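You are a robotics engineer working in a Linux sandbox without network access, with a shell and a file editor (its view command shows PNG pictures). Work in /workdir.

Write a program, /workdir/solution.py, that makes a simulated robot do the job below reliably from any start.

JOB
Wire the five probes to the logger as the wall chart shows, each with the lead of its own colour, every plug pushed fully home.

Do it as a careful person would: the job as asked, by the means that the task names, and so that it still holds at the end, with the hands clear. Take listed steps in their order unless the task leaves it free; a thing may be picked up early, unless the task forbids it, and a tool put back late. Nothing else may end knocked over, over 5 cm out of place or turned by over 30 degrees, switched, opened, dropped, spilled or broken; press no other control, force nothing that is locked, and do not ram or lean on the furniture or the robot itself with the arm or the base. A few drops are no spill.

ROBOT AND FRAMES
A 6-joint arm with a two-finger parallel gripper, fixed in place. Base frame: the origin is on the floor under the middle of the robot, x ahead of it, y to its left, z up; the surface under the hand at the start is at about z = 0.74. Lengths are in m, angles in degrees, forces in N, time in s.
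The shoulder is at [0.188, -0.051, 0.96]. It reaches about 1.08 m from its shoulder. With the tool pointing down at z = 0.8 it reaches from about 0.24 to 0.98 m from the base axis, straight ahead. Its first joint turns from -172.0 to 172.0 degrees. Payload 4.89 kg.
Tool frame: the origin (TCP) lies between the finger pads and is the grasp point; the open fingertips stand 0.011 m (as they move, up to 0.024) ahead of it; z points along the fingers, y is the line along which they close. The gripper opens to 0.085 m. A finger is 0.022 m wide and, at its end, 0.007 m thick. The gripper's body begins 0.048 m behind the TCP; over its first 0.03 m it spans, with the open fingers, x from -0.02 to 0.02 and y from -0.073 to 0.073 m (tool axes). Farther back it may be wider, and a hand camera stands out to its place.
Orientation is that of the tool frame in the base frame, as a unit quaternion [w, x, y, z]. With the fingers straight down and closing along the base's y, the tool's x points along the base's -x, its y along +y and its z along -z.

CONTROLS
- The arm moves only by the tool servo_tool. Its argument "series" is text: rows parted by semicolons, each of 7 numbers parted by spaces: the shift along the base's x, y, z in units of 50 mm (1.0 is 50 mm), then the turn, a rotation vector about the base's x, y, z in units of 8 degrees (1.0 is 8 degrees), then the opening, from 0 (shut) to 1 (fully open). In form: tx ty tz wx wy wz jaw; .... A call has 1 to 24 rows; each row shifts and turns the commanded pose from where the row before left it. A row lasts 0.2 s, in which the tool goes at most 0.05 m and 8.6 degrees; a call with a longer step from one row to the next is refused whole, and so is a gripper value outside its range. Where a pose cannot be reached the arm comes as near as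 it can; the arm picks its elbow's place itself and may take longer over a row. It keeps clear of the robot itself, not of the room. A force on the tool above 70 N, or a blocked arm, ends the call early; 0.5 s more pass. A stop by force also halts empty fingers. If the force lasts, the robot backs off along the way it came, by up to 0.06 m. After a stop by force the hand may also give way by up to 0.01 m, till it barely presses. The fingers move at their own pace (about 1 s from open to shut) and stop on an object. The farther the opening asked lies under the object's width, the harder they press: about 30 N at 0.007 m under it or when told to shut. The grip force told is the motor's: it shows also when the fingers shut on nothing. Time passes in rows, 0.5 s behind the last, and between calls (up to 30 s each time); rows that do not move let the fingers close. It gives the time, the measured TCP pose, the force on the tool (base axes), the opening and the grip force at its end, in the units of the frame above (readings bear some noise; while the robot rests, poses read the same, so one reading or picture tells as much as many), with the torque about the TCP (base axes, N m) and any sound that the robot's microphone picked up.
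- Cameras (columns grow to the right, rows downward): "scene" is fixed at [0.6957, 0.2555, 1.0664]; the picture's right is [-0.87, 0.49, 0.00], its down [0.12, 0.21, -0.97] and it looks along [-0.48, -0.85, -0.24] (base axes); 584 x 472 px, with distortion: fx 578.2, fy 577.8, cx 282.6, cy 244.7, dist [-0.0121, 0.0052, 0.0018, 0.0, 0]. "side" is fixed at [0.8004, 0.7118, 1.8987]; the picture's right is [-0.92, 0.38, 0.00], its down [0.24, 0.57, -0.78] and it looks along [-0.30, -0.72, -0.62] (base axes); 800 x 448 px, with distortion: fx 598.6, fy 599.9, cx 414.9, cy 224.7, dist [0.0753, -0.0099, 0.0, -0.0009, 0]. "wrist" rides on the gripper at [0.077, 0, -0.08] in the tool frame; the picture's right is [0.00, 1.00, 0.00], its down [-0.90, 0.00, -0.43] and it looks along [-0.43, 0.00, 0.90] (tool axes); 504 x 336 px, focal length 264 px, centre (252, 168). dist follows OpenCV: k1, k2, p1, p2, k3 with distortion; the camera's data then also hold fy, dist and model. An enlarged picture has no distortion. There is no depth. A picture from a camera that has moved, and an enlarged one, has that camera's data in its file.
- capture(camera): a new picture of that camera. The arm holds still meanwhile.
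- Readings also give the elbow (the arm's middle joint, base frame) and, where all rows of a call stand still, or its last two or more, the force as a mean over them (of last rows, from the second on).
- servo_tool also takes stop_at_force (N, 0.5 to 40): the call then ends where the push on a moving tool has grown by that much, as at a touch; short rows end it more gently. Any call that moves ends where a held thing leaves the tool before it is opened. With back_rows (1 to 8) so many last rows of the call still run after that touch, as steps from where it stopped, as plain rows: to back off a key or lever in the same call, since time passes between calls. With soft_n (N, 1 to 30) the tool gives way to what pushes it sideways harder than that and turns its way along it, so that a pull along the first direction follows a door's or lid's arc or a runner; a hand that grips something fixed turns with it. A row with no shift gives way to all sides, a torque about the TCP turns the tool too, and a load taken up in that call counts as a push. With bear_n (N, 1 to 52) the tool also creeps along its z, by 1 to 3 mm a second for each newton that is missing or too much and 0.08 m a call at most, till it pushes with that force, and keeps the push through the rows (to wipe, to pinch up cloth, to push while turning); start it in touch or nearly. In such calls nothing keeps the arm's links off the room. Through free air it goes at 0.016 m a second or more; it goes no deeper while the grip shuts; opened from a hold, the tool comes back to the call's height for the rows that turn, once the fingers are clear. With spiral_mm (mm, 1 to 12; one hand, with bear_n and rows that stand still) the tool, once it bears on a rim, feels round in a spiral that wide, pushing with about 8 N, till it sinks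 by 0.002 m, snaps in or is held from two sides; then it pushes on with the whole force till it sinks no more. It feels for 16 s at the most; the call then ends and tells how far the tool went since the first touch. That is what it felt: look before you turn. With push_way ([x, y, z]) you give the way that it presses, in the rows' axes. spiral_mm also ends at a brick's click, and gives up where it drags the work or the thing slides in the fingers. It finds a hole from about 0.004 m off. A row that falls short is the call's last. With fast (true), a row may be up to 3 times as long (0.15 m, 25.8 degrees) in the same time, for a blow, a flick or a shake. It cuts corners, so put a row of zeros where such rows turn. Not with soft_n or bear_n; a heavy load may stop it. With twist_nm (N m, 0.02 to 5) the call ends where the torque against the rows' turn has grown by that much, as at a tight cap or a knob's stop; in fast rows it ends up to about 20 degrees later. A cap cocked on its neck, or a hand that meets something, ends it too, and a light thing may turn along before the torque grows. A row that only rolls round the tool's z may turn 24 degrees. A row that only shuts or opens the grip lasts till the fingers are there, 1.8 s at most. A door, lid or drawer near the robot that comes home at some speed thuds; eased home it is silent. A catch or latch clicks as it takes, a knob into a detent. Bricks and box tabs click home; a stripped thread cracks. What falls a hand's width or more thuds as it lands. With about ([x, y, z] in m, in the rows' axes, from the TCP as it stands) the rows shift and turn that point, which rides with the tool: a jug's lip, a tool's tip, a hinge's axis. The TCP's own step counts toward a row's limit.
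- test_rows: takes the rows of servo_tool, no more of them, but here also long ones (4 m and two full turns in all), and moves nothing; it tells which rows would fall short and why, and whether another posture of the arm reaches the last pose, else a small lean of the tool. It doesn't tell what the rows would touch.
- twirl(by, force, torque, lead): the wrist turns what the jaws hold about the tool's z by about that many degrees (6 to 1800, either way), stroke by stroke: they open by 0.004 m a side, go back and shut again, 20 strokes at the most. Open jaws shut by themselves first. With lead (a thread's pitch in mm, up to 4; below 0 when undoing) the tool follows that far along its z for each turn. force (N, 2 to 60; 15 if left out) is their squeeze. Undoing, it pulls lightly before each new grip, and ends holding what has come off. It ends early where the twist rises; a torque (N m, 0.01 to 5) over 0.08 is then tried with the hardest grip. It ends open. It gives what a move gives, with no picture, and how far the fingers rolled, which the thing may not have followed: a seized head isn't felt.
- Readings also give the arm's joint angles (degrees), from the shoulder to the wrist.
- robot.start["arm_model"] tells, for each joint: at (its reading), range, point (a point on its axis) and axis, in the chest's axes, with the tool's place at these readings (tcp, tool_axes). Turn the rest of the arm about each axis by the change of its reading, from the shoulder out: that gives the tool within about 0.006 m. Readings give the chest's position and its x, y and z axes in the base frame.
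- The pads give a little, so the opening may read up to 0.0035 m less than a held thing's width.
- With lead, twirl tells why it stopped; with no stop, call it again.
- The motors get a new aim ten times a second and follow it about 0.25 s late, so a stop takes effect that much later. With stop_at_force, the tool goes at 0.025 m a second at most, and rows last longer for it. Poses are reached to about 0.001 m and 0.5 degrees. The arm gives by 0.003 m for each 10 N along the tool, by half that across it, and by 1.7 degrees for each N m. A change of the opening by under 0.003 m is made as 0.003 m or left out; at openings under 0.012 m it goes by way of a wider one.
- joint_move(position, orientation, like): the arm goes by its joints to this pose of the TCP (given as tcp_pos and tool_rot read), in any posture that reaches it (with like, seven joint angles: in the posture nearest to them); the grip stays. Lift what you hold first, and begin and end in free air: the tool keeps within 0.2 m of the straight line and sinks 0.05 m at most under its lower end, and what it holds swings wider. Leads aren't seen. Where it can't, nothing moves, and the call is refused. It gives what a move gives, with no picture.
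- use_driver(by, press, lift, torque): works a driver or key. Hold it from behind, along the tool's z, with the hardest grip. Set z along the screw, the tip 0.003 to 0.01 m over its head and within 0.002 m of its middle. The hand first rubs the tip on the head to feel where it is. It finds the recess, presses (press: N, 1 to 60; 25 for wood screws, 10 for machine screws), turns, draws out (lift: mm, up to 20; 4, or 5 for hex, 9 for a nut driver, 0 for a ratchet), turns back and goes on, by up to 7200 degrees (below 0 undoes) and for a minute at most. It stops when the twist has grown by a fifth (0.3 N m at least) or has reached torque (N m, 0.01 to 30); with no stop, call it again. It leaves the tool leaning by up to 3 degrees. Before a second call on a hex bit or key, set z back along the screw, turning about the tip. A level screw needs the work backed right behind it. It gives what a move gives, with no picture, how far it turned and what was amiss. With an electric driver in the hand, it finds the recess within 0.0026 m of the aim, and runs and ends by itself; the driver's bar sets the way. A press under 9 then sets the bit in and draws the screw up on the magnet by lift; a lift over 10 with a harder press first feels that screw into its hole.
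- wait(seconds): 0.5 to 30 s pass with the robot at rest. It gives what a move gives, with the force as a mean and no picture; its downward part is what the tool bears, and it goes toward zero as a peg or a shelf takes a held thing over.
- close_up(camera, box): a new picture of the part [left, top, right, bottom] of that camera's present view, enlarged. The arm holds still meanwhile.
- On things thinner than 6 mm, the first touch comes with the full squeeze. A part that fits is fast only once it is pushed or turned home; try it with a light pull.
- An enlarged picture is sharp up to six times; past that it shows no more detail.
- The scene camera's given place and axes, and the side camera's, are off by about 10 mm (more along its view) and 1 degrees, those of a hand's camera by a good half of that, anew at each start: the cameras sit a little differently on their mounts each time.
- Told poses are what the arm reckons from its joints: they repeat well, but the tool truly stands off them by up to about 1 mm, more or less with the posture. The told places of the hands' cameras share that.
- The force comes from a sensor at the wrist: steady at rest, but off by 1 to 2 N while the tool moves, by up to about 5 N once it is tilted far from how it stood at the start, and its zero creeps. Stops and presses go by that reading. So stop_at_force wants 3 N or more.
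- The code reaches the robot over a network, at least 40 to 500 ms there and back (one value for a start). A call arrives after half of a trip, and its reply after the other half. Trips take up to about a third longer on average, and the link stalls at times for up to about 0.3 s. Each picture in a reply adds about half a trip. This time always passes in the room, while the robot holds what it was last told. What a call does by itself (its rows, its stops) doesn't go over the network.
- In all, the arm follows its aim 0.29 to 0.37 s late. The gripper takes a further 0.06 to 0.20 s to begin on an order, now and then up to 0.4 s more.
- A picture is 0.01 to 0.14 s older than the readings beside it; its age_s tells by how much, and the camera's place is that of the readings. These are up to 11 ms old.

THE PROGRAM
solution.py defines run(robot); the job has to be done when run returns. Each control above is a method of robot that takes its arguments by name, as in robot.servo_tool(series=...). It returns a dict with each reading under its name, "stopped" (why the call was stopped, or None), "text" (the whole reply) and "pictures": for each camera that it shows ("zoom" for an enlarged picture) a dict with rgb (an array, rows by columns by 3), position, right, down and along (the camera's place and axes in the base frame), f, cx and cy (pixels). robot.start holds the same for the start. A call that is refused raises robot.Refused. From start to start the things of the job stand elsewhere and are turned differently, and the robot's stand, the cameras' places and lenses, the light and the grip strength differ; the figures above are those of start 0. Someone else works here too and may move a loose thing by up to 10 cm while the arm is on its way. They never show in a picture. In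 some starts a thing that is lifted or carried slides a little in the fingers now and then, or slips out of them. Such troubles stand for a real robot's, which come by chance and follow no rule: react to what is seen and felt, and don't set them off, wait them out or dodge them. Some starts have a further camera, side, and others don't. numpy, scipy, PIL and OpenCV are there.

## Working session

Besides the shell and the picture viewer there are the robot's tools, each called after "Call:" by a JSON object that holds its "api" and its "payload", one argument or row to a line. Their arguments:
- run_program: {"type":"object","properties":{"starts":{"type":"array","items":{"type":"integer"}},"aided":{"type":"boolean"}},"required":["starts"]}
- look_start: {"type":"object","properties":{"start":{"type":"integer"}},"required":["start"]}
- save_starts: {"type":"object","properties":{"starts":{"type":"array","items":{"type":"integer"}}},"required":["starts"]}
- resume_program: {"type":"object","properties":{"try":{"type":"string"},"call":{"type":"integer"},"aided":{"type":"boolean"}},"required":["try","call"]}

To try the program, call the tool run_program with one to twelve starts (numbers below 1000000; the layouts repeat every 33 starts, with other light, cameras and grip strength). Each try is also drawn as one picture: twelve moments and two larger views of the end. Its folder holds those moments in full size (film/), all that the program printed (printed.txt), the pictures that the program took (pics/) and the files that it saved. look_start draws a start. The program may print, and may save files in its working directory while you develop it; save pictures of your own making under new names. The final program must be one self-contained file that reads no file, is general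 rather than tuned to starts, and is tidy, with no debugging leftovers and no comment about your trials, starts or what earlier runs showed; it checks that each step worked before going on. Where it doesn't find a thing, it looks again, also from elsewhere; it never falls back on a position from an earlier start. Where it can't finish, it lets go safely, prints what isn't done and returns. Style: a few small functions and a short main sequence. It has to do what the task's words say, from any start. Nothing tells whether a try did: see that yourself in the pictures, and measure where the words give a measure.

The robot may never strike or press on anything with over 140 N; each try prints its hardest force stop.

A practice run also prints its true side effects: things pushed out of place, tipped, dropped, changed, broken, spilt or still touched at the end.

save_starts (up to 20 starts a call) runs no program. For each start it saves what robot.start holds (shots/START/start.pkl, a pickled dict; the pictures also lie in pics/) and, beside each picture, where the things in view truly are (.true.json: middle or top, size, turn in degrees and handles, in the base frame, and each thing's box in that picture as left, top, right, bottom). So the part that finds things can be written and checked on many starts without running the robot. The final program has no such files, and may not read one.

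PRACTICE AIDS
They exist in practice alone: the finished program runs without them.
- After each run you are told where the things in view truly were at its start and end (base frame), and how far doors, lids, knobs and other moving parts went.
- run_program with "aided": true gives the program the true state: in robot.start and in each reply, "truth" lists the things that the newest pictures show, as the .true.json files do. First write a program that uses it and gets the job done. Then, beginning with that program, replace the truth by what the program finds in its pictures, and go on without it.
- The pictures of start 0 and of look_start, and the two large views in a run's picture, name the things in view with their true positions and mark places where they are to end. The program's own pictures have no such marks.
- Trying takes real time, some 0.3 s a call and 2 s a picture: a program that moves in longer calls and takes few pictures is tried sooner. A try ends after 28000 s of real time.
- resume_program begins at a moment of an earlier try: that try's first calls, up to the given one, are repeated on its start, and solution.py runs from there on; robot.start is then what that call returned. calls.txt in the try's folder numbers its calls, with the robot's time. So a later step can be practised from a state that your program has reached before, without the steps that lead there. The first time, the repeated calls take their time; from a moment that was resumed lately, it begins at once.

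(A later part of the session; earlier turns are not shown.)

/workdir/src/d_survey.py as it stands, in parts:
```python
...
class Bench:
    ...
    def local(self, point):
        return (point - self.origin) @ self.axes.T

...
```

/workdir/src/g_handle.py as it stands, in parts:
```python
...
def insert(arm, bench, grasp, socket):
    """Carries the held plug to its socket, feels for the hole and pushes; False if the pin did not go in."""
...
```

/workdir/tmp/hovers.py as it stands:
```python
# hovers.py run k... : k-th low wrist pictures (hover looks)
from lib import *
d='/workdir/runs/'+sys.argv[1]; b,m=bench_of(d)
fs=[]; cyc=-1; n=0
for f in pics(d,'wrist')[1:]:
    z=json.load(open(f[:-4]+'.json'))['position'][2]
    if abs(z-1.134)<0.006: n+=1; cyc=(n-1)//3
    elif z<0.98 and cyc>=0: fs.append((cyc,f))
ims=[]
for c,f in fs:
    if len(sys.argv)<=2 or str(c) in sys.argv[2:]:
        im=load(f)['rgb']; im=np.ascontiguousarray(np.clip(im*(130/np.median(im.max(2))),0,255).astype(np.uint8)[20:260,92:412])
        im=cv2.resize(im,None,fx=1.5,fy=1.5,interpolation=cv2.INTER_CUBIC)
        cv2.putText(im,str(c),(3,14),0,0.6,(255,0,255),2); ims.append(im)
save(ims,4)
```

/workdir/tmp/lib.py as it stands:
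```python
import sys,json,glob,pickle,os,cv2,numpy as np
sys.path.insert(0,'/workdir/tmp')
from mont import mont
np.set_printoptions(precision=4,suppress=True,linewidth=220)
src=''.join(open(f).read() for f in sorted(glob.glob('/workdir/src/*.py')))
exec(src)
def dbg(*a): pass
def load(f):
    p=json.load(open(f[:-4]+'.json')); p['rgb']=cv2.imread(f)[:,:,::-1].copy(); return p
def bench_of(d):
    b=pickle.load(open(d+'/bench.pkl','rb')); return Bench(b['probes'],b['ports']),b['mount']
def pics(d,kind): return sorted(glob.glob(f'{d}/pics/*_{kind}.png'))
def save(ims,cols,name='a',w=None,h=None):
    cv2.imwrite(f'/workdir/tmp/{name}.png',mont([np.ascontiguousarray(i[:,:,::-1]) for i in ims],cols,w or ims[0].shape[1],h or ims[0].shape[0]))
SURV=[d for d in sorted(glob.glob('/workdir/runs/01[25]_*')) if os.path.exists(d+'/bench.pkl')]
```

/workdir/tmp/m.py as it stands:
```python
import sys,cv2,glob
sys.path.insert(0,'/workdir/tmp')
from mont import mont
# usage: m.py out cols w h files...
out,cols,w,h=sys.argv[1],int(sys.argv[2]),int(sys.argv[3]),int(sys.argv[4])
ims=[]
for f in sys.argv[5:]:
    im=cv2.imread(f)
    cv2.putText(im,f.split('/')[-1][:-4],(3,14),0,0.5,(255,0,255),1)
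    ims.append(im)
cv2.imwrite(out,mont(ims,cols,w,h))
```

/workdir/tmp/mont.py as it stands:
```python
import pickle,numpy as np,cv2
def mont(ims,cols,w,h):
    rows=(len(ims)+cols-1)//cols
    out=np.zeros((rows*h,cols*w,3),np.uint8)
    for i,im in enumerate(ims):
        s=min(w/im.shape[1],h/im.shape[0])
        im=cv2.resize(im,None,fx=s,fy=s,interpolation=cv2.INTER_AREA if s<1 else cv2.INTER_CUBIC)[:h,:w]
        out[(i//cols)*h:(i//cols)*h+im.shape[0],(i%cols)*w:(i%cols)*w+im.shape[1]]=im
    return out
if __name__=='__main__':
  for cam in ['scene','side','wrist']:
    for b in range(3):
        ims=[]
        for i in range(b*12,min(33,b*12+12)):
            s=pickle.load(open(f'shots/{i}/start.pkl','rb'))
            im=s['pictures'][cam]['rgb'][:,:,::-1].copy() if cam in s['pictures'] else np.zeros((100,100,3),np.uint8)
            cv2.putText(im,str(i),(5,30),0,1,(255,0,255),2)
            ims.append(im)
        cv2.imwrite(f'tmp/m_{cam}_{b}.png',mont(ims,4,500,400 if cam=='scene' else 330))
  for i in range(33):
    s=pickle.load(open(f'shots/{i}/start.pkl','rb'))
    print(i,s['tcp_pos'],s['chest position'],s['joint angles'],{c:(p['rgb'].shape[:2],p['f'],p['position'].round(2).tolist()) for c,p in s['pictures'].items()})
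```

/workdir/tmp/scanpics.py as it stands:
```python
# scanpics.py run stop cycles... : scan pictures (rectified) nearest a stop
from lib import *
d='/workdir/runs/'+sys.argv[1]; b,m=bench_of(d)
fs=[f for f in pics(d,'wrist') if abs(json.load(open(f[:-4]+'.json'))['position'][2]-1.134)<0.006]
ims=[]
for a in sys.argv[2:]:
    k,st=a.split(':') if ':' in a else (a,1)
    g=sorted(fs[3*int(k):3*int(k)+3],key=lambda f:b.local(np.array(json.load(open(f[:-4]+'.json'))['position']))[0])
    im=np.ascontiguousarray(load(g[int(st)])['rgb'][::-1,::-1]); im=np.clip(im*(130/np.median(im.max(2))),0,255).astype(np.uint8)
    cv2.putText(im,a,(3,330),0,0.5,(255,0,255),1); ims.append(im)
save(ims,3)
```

```bash
cd /workdir && sed -i 's/ok=any(l.startswith(.push True.) for l in c) and not any(l.startswith((.set.,/ok=any(l.startswith("push True") for l in c) and not any(l.startswith(("unplug","set",/' tmp/show.py && sed -i 's/from lib import/from lib import/; s/abs(json.load(open(f\[:-4\]+.\.json.))\[.position.\]\[2\]-1.134)<0.006/abs(json.load(open(f[:-4]+".json"))["position"][2]-1.134)<0.006/' tmp/scanpics.py; python3 tmp/show.py runs/028_start40 | cut -c1-300 | tail -4; cd tmp; python3 hovers.py 028_start46 3 5 7 10 13 15 17 18; cp a.png b.png; python3 hovers.py 028_start40 2 3 5 6; cp a.png c.png; python3 scanpics.py 028_start46 0 1 3 5 7 9 10 13 17
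```

```text
13 SCAN 823  | PICK g(0.568 -0.190 -154 s0.87) 0 | closer [g(0.567 -0.190 -155 s0.94)] | grip 839 0.0133 [-0.2 -0.5 0.] 0.6 | hoist [0.32 -0.24 0.58] | !move 866 None [-0.001 -0.004 -0.011] [-0.9 -0.3 -1.2] | spiral [-0.1 11.2 0.5] sank None | push True -10.4 [2.0 -3.1 -0.3] -2.4
OK 1:w 3:w 4:y 8:y 9:b 10:b 12:r 14:g
outs 10 0.0 0.6 0.88 []
All ten plugs are home.
```

View /workdir/tmp/a.png

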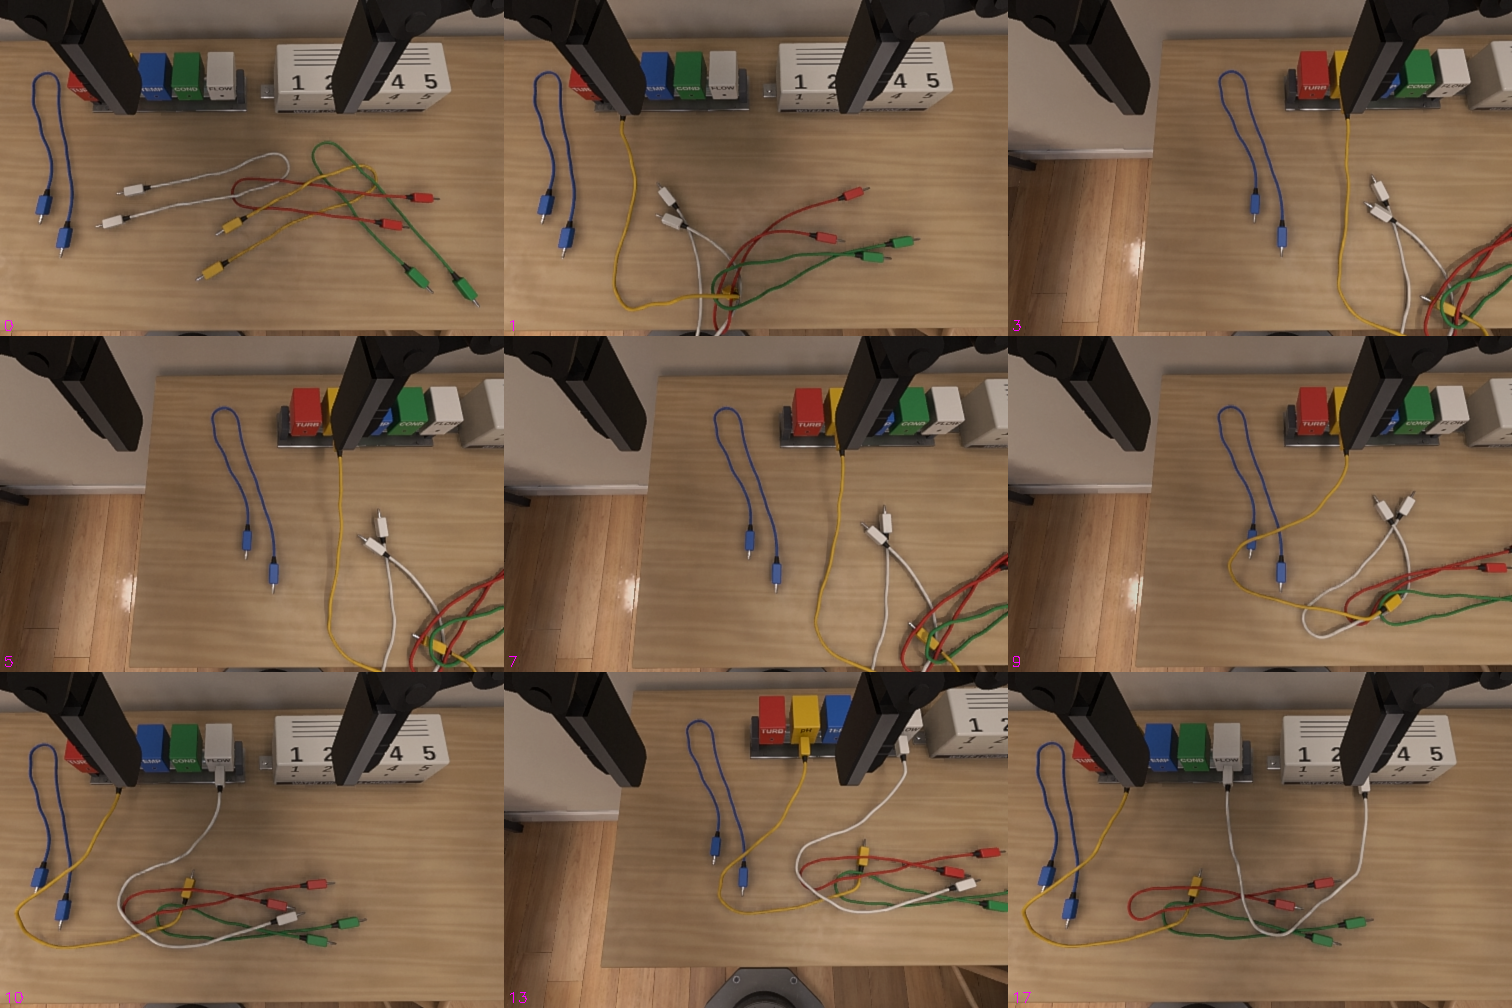

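View /workdir/tmp/b.png

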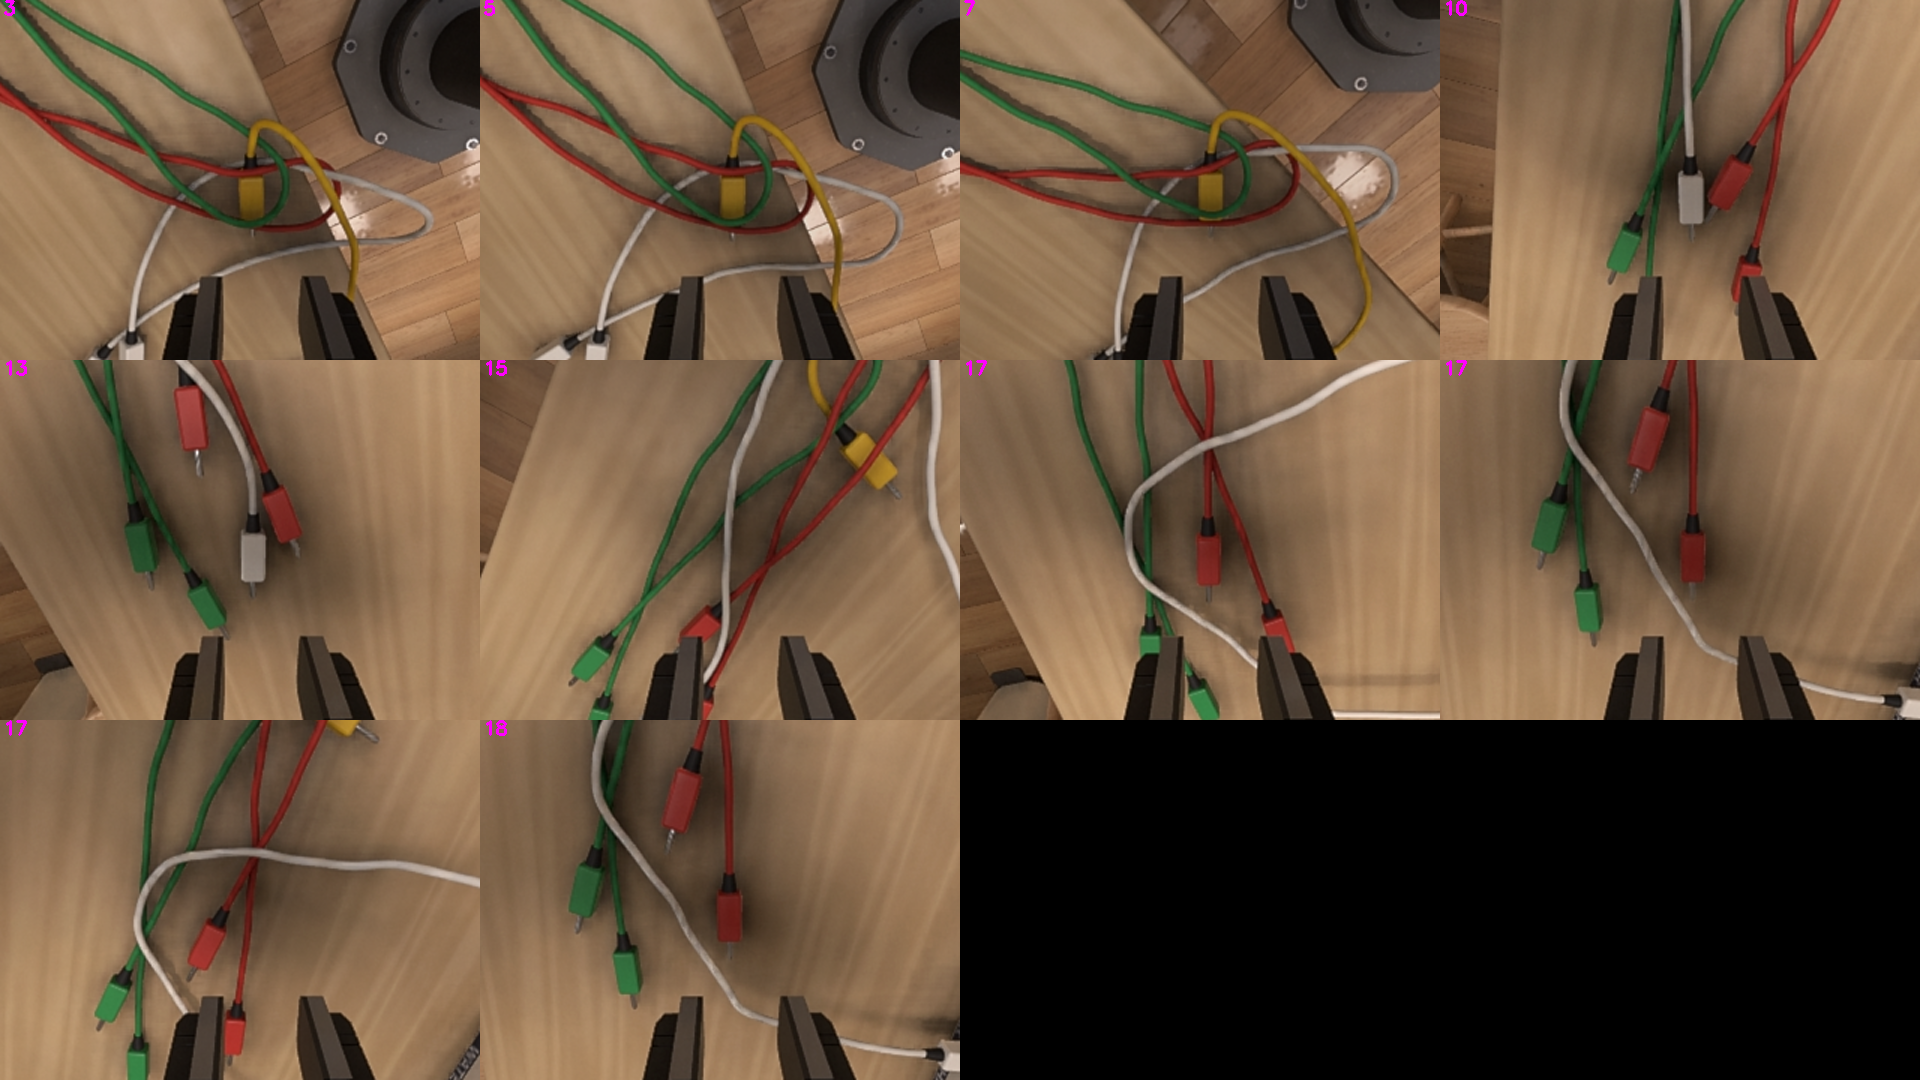

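View /workdir/tmp/c.png

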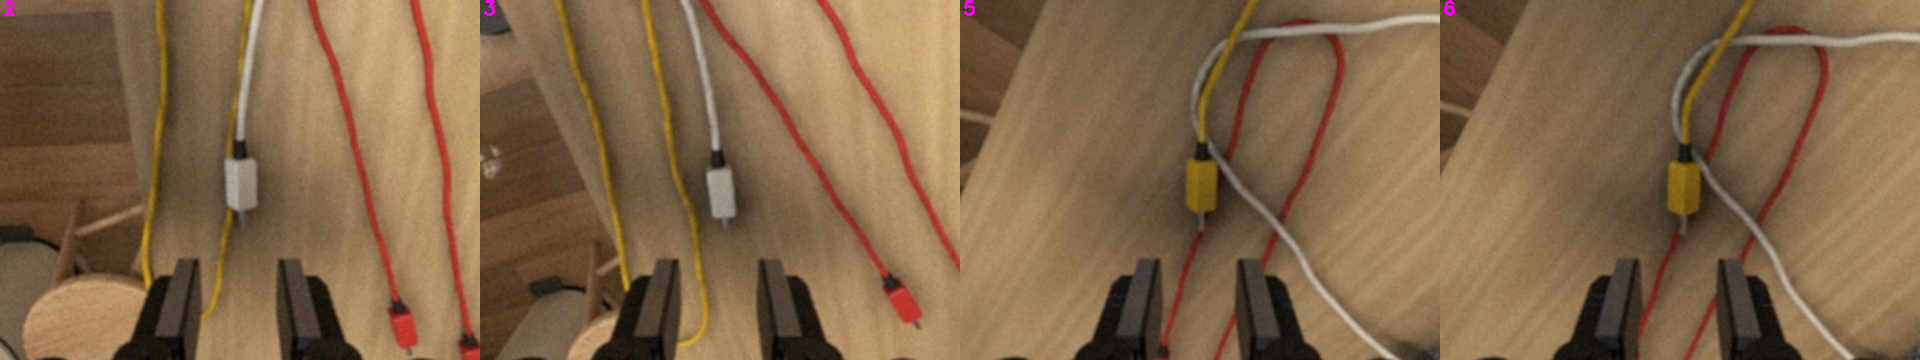

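```bash
cd /workdir && ls runs/028_start46/film runs/028_start33/pics; python3 tmp/m.py tmp/a.png 4 500 340 runs/028_start46/film/0[1-4]* runs/028_start33/pics/*.png; python3 - <<'E'
import sys; sys.path.insert(0,'tmp')
from lib import *
for d in sorted(glob.glob('/workdir/runs/02[78]*')):
    if os.path.exists(d+'/bench.pkl'):
        b,m=bench_of(d); print(d.split('_')[-1], b.local(np.array([0.06,0,0.96]))[:2].round(2), round(b.heading))
for k in range(33):
    s=pickle.load(open(f'/workdir/shots/{k}/start.pkl','rb')); print(k,np.round(s['joint angles']).astype(int).tolist(),np.round(s['chest position'],2).tolist(),end=' | ')
E
```

```text
runs/028_start33/pics:
000_scene.json
000_scene.png
000_side.json
000_side.png
000_wrist.json
000_wrist.png
003_wrist.json
003_wrist.png
006_zoom.json
006_zoom.png

runs/028_start46/film:
00_0s.png
01_39s.png
02_87s.png
03_152s.png
04_233s.png
05_329s.png
06_470s.png
07_660s.png
08_877s.png
09_1079s.png
10_1262s.png
11_1424s.png
start0 [-0.04 -0.55] -45
start21 [-0.04 -0.55] -45
start40 [-0.15 -0.53] 0
start46 [-0.13 -0.65] -45
0 [-112, 42, 0, 48, 90, 90, -112] [-0.0, -0.0, 0.96] | 1 [-41, 0, 0, 102, 102, 90, -40] [0.0, -0.0, 0.96] | 2 [-114, 0, 0, 110, 110, 90, -114] [0.0, 0.0, 0.96] | 3 [-60, 8, 0, 100, 108, 90, -60] [0.0, 0.0, 0.96] | 4 [-120, 46, 0, 30, 76, 90, -120] [0.0, 0.0, 0.96] | 5 [-114, 9, 0, 90, 98, 90, -114] [0.0, 0.0, 0.96] | 6 [-110, 42, 0, 44, 86, 90, -110] [-0.0, 0.0, 0.96] | 7 [-72, 1, 0, 110, 111, 90, -72] [-0.0, 0.0, 0.96] | 8 [-100, -2, 0, 101, 99, 90, -100] [-0.0, 0.0, 0.96] | 9 [-68, 14, 0, 81, 94, 90, -68] [0.0, 0.0, 0.96] | 10 [-48, 4, 0, 104, 109, 90, -48] [-0.0, -0.0, 0.96] | 11 [-90, -1, 0, 109, 108, 90, -90] [-0.0, 0.0, 0.96] | 12 [-63, -14, 0, 122, 108, 90, -63] [-0.0, -0.0, 0.96] | 13 [-88, 0, 0, 104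, 105, 90, -88] [-0.0, 0.0, 0.96] | 14 [-115, 10, 0, 93, 102, 90, -115] [-0.0, 0.0, 0.96] | 15 [-106, -6, 0, 101, 95, 90, -106] [0.0, -0.0, 0.96] | 16 [-119, 44, 0, 53, 96, 90, -119] [0.0, -0.0, 0.96] | 17 [-114, 8, 0, 96, 104, 90, -114] [-0.0, -0.0, 0.96] | 18 [-46, -6, 0, 101, 94, 90, -46] [0.0, -0.0, 0.96] | 19 [-114, -1, 0, 107, 105, 90, -114] [-0.0, -0.0, 0.96] | 20 [-83, 13, 0, 88, 102, 90, -83] [0.0, 0.0, 0.96] | 21 [-91, -12, 0, 120, 109, 90, -91] [0.0, 0.0, 0.96] | 22 [-99, 1, 0, 108, 109, 90, -99] [0.0, 0.0, 0.96] | 23 [-93, 14, 0, 85, 100, 90, -93] [0.0, -0.0, 0.96] | 24 [-111, 9, 0, 94, 103, 90, -111] [-0.0, 0.0, 0.96] | 25 [-60, -9, 0, 102, 94, 90, -60] [-0.0, -0.0, 0.96] | 26 [-101, 1, 0, 101, 102, 90, -101] [0.0, 0.0, 0.96] | 27 [-90, -8, 0, 108, 100, 90, -90] [-0.0, 0.0, 0.96] | 28 [-42, -14, 0, 120, 106, 90, -42] [-0.0, -0.0, 0.96] | 29 [-120, 46, 0, 30, 76, 90, -120] [0.0, -0.0, 0.96] | 30 [80, -89, 0, 79, -10, 90, 80] [-0.0, -0.0, 0.96] | 31 [-107, 0, 0, 109, 108, 90, -107] [-0.0, 0.0, 0.96] | 32 [-110, -2, 0, 106, 104, 90, -110] [0.0, 0.0, 0.96] | 
```

View /workdir/tmp/a.png

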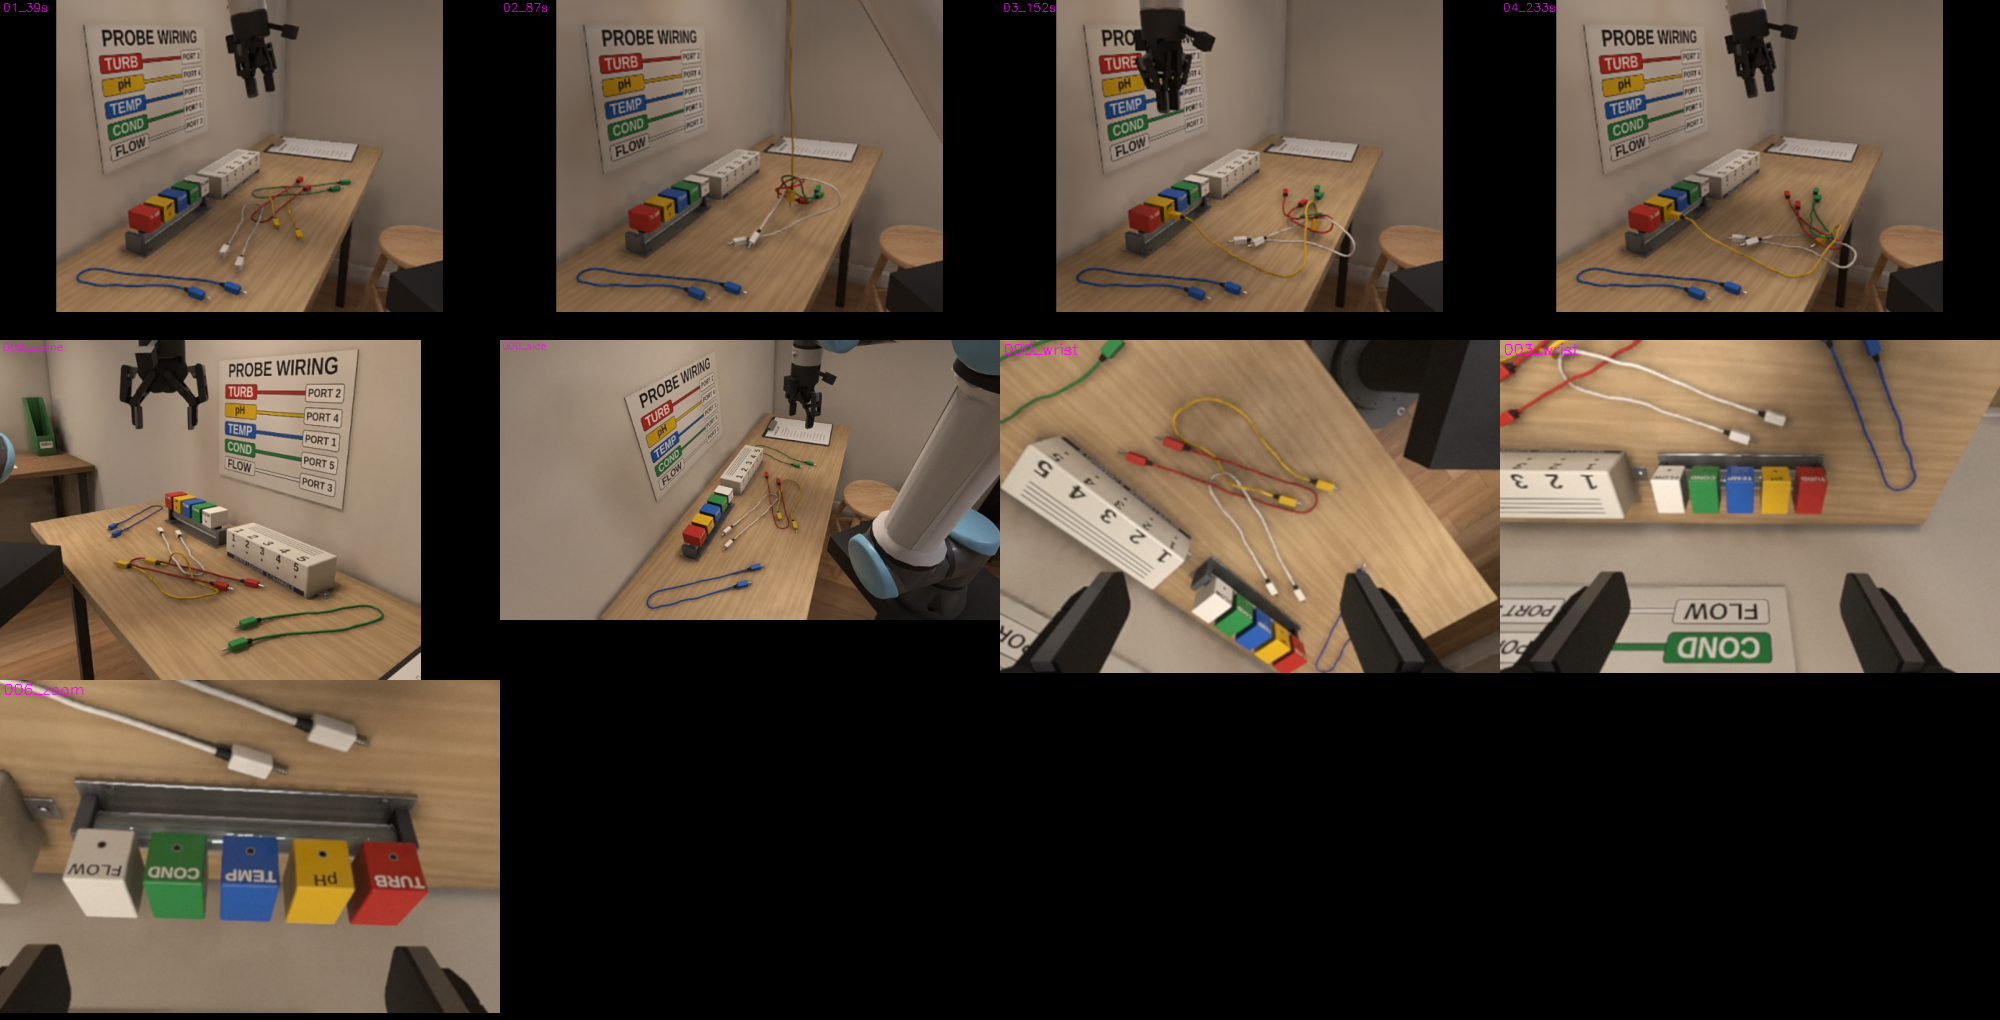

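```bash
cd /workdir; ls; wc -l src/*.py; cat build.sh; cat src/a_base.py src/b_rough.py src/c_arm.py
```

```text
build.sh
dev_dbg.py
lib0.py
pics
runs
shots
solution.py
src
start0
tmp
  111 src/a_base.py
   30 src/b_rough.py
  125 src/c_arm.py
  133 src/d_survey.py
   47 src/e_chart.py
   95 src/f_plugs.py
  197 src/g_handle.py
  119 src/h_work.py
  857 total
cd /workdir && cat src/*.py dev_dbg.py > solution.py && python3 -c "import solution"
"""Wire the five probes to the logger as the wall chart shows."""
import itertools
from collections import namedtuple

import cv2
import numpy as np
from scipy import ndimage
from scipy.optimize import least_squares
from scipy.spatial.transform import Rotation

UP = np.array([0.0, 0.0, 1.0])
TABLE = 0.74
PITCH = 0.046
PROBE_HOLE, PORT_HOLE = 0.061, 0.034
WALL, FRONT, LEFT, RIGHT = 0.14, -0.31, -0.33, 0.6
BODY, LENGTH, PIN, BOOT, CABLE = 0.013, 0.028, 0.014, 0.007, 0.004
TRAVEL, HOIST = 0.13, 0.58
CYCLES = 24
FINGERTIP, OPENING, WIDE = 0.0235, 0.024, 0.085
HAND = [(0, 0.011, 0.007), (0.018, 0.011, 0.01), (0.035, 0.011, 0.014), (0.043, 0.02, 0.028), (0.055, 0.02, 0.036),
        (0.07, 0.02, 0.043), (0.08, 0.02, 0.049), (0.09, 0.02, 0.054)]
STILL = (np.zeros(3), np.zeros(3))
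WRIST_OFFSET = 0.127
CAMERA, CAMERA_TILT = np.array([0.077, 0, -0.08]), 25.5
COLOURS = ("red", "yellow", "blue", "green", "white")
CHROMA = {"red": (1.25, -0.2), "yellow": (0.3, -1.45), "blue": (-0.6, 0.55), "green": (-0.7, -0.6)}
ON_WOOD = {"red": (0.45, 0.15), "yellow": (0.03, -0.43), "blue": (-0.45, 0.68), "green": (-0.55, -0.12), "white": (-0.14, 0.2)}
DIGITS = {1: (0, 2, 5, 0, 5, 10, 0, 10, 10, 10),
          2: (0, 2, 3, 0, 7, 0, 10, 2, 9, 4, 2, 7, 0, 10, 10, 10),
          3: (0, 2, 3, 0, 7, 0, 9, 2, 8, 4, 4, 5, 8, 5, 10, 8, 7, 10, 3, 10, 0, 8),
          4: (7, 10, 7, 0, 6, 0, 0, 7, 0, 8, 10, 8),
          5: (9, 0, 1, 0, 1, 5, 6, 4, 10, 6, 9, 9, 5, 10, 0, 8)}


class Failure(Exception):
    """A step could not be done."""


def unit(v):
    return np.asarray(v, float) / np.linalg.norm(v)


def way(heading):
    return np.array([np.cos(np.radians(heading)), np.sin(np.radians(heading)), 0.0])


def heading_of(v):
    return np.degrees(np.arctan2(v[1], v[0]))


def level(point, height):
    return np.append(point[:2], TABLE + height)


def wrap(angle):
    return (angle + 180) % 360 - 180


class View:
    """A picture with its camera; mount corrects the camera's told place and axes."""

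    def __init__(self, picture, mount=np.zeros(6)):
        self.picture, self.rgb, self.f = picture, picture["rgb"], picture["f"]
        self.focal = np.array([self.f, picture.get("fy", self.f)])
        self.centre = np.array([picture["cx"], picture["cy"]])
        told = np.column_stack([picture[k] for k in ("right", "down", "along")])
        self.eye = np.asarray(picture["position"]) + told @ mount[:3]
        self.axes = told @ Rotation.from_rotvec(mount[3:]).as_matrix()

    def project(self, points):
        q = (points - self.eye) @ self.axes
        xy = q[..., :2] / np.maximum(q[..., 2:], 1e-4)
        k1, k2 = self.picture.get("dist", (0, 0))[:2]
        if k1 or k2:
            r2 = np.minimum((xy ** 2).sum(-1, keepdims=True), 1.5)
            xy = xy * (1 + k1 * r2 + k2 * r2 ** 2)
        return xy * self.focal + self.centre

    def meet(self, pixels, point, normal):
        """Where the rays through these pixels meet a plane."""
        xy = (pixels - self.centre) / self.focal
        rays = np.concatenate([xy, np.ones_like(xy[..., :1])], -1) @ self.axes.T
        return self.eye + rays * ((point - self.eye) @ normal / (rays @ normal))[..., None]

    def sample(self, points, image=None, border=0):
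        uv = np.clip(self.project(points) - 0.5, -9, 9999).astype(np.float32)
        image = self.rgb if image is None else image
        return cv2.remap(image, uv[..., 0], uv[..., 1], cv2.INTER_LINEAR, borderValue=border)


def grid(origin, across, down, us, vs):
    return origin + np.asarray(us)[None, :, None] * across + np.asarray(vs)[:, None, None] * down


def chroma(rgb, blur=0.7):
    logs = np.log(cv2.GaussianBlur(rgb.astype(np.float32), (0, 0), blur) + 8)
    return np.dstack([logs[..., 0] - logs[..., 1], logs[..., 2] - logs[..., 1]])


def ramp(values, zero, one):
    return np.clip((values - zero) / (one - zero), 0, 1).astype(np.float32)


def toward(ab, tint):
    """How far each chroma lies along tint, less a charge for lying beside it."""
    along, off = np.moveaxis(ab @ np.array([[tint[0], -tint[1]], [tint[1], tint[0]]]), -1, 0) / np.dot(tint, tint)
    return along - 1.2 * np.abs(off)


def colour_share(ab, colour, ground=(0.22, -0.3)):
    return ramp(toward(ab - ground, np.subtract(CHROMA[colour], ground)), 0.2, 0.5)


def find_probe_row(view, res=0.004):
    """The middle of the probes' tops, the heading of their sockets and a score from 0 to 1."""
    span = np.arange(-1.1, 1.1, res)
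    ground = grid(UP * (TABLE + 0.085), way(0), way(90), span, span)
    ab = chroma(view.rgb)
    tops = [cv2.blur(view.sample(ground, colour_share(ab, c)), (7, 7)) for c in CHROMA]
    spots = []
    for top in tops:
        rows, cols = np.nonzero(top[::2, ::2] > 0.5)
        spots.append(ground[rows * 2, cols * 2])
    best = (None, None, 0.0)
    if not all(len(s) for s in spots):
        return best
    for heading in range(0, 360, 3):
        ahead, right = way(heading), way(heading - 90)
        first = spots[0][spots[0] @ ahead > 0]
        if not len(first):
            continue

        def seen(k, shift):
            at = (first + k * PITCH * right + shift * ahead)[:, 1::-1].T
            return ndimage.map_coordinates(tops[k], (at - span[0]) / res, order=1)

        fits = np.array([(seen(k, -0.008) + seen(k, 0.008)) / 2 - (seen(k, -0.06) + seen(k, 0.06)) / 2 for k in range(4)])
        score = (fits.mean(0) + fits.min(0)) / 2
        if score.max() > best[2]:
            best = (first[score.argmax()] + 2 * PITCH * right, heading, score.max())
    return best


def attitude(heading, tilt=0.0):
    """Tool axes with the camera looking along heading; tilt swings the fingers forward from straight down."""
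    return Rotation.from_euler("ZY", [heading, 180 - tilt], degrees=True).as_matrix()


class Arm:
    """Straight moves of a tool that is described by its place, heading and tilt."""

    def __init__(self, robot):
        self.robot, self.opening, self.held, self.mount = robot, WIDE, 0.0, np.zeros(6)
        self.model, self.chest = robot.start["arm_model"], np.array(robot.start["chest position"])
        self.hub = self.chest + self.model["point"][0]
        self.note(robot.start)

    def note(self, reply):
        w, x, y, z = reply["tool_rot"]
        self.reply, self.at, self.axes = reply, np.array(reply["tcp_pos"]), Rotation.from_quat([x, y, z, w]).as_matrix()
        self.force, self.width, self.joints = np.array(reply["wrist_force"]), reply["grip_width"], reply["joint angles"]
        self.heading = heading_of(self.axes[:, 1]) - 90
        self.tilt = np.degrees(np.arctan2(self.axes[:, 2] @ way(self.heading), -self.axes[2, 2]))
        return reply

    def series(self, steps):
        return "; ".join(" ".join(f"{v:.4f}" for v in (*np.divide(shift, 0.05), *np.degrees(turn) / 8, self.opening / WIDE))
                         for shift, turn in steps)

    def rows(self, steps, **options):
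        """Runs (shift, turn) steps; returns why they were stopped, if they were."""
        for i in range(0, len(steps), 24):
            if self.note(self.robot.servo_tool(series=self.series(steps[i:i + 24]), **options))["stopped"]:
                break
        return self.reply["stopped"]

    def base_angle(self, at):
        """The first joint's angle with the tool pointing down at that place."""
        v = at - self.hub
        return heading_of(v) - np.degrees(np.arcsin(min(1, WRIST_OFFSET / np.hypot(*v[:2]))))

    def unwound(self, at, heading, limit=180):
        """A heading as the last joint counts it at that place, kept within the joint's limit."""
        return self.base_angle(at) - np.clip(wrap(self.base_angle(at) - heading), -limit, limit)

    def steps(self, to, heading, tilt, step=0.04, spin=7.5):
        """The steps to a pose, turning the way round that the last joint allows."""
        turn = 0 if heading is None else wrap(heading - self.heading)
        roll = self.joints[-1] + wrap(self.base_angle(to) - self.base_angle(self.at)) - turn
        turn += roll - np.clip(roll, -174, 174) if heading is None else 360 * round(roll / 360)
        count = int(np.ceil(max(np.linalg.norm(to - self.at) / step, np.hypot(turn, tilt - self.tilt) / spin, 1)))
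        poses = [attitude(self.heading + turn * k / count, self.tilt + (tilt - self.tilt) * k / count) for k in range(1, count + 1)]
        return [((to - self.at) / count, Rotation.from_matrix(b @ a.T).as_rotvec()) for a, b in zip([self.axes] + poses, poses)]

    def move(self, to, heading=None, tilt=None, step=0.04, **options):
        """Moves to a pose and tells whether it got there."""
        stopped = self.rows(self.steps(to, heading, self.tilt if tilt is None else tilt, step), **options)
        if stopped or np.linalg.norm(to - self.at) > 0.005:
            dbg('   !move', round(self.reply['time_s']), stopped and stopped[:70], self.at - to, self.force)
        return not stopped and np.linalg.norm(to - self.at) < 0.005

    def creep(self, to, heading=None, tilt=None, step=0.02, force=8):
        """A slow move that ends at a touch."""
        return self.move(to, heading, tilt, step, stop_at_force=force)

    def follow(self, route, force):
        """Creeps from pose to pose with a held thing; False once that snags or slips out."""
        for pose in route:
            self.creep(*pose, force=force)
            if self.reply["stopped"] or not self.holds():
                return False
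        return True

    def rise(self):
        if self.at[2] < TABLE + TRAVEL - 0.005:
            self.move(level(self.at, TRAVEL))

    def reaches(self, to, heading, tilt):
        return "would fall short" not in self.robot.test_rows(series=self.series(self.steps(to, heading, tilt, 0.15, 25)))

    def settle(self, to, heading, tilt):
        """Moves to a pose and takes out what the move leaves over."""
        for _ in range(3):
            if not self.creep(to, heading, tilt, 0.005) or np.linalg.norm(to - self.at) < 0.0004:
                break
        return np.linalg.norm(to - self.at) < 0.003

    def grip(self, opening):
        self.opening = opening
        self.rows([STILL])

    def holds(self):
        return abs(self.width - self.held) < 0.0015

    def look(self, box=None):
        if box is None:
            return View(self.robot.capture(camera="wrist")["pictures"]["wrist"], self.mount)
        return View(self.robot.close_up(camera="wrist", box=box)["pictures"]["zoom"], self.mount)

    def aim(self, target, heading, tilt, distance, below=0.0):
        """Puts the camera so that it sees target from that distance, `below` degrees under its picture's middle."""
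        sight = np.radians(tilt + CAMERA_TILT + below)
        eye = target - distance * (np.sin(sight) * way(heading) - np.cos(sight) * UP)
        return self.move(eye - attitude(heading, tilt) @ CAMERA, heading, tilt)

    def pose_of(self, joints):
        at, axes = np.array(self.model["tcp"]), Rotation.from_matrix(np.transpose(self.model["tool_axes"]))
        for angle, zero, point, axis in reversed(list(zip(joints, *(self.model[k] for k in ("at", "point", "axis"))))):
            turn = Rotation.from_rotvec(np.radians(angle - zero) * np.array(axis))
            at, axes = point + turn.apply(at - point), turn * axes
        return self.chest + at, axes

    def unfold(self):
        """Brings an arm that reaches backward over its shoulder to the front, round the outside of the mast."""
        if (self.at - self.hub) @ way(self.joints[0]) > 0:
            return
        self.opening = 0.0
        route = [(self.joints[0], -90, 75, -15, 0), (-5, -90, 75, -15, 0), (-5, -55, 60, 5, 0), (-5, -30, 65, 35, 0),
                 (-5, -15, 90, 75, 0), (-60, -15, 105, 90, 0)]
        for base, lift, elbow, pitch, roll in route:
            start, goal = np.array(self.joints), np.array([base, lift, 0, elbow, pitch, 90, roll])
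            poses = [self.pose_of(joints) for joints in np.linspace(start, goal, int(np.abs(goal - start).max() / 2.5) + 2)]
            stopped = self.rows([(b - a, (turn_b * turn_a.inv()).as_rotvec()) for (a, turn_a), (b, turn_b) in zip(poses, poses[1:])], stop_at_force=20)
            if stopped or np.abs(goal - self.joints).max() > 15:
                raise Failure("the arm could not be unfolded")
        self.opening = WIDE
```

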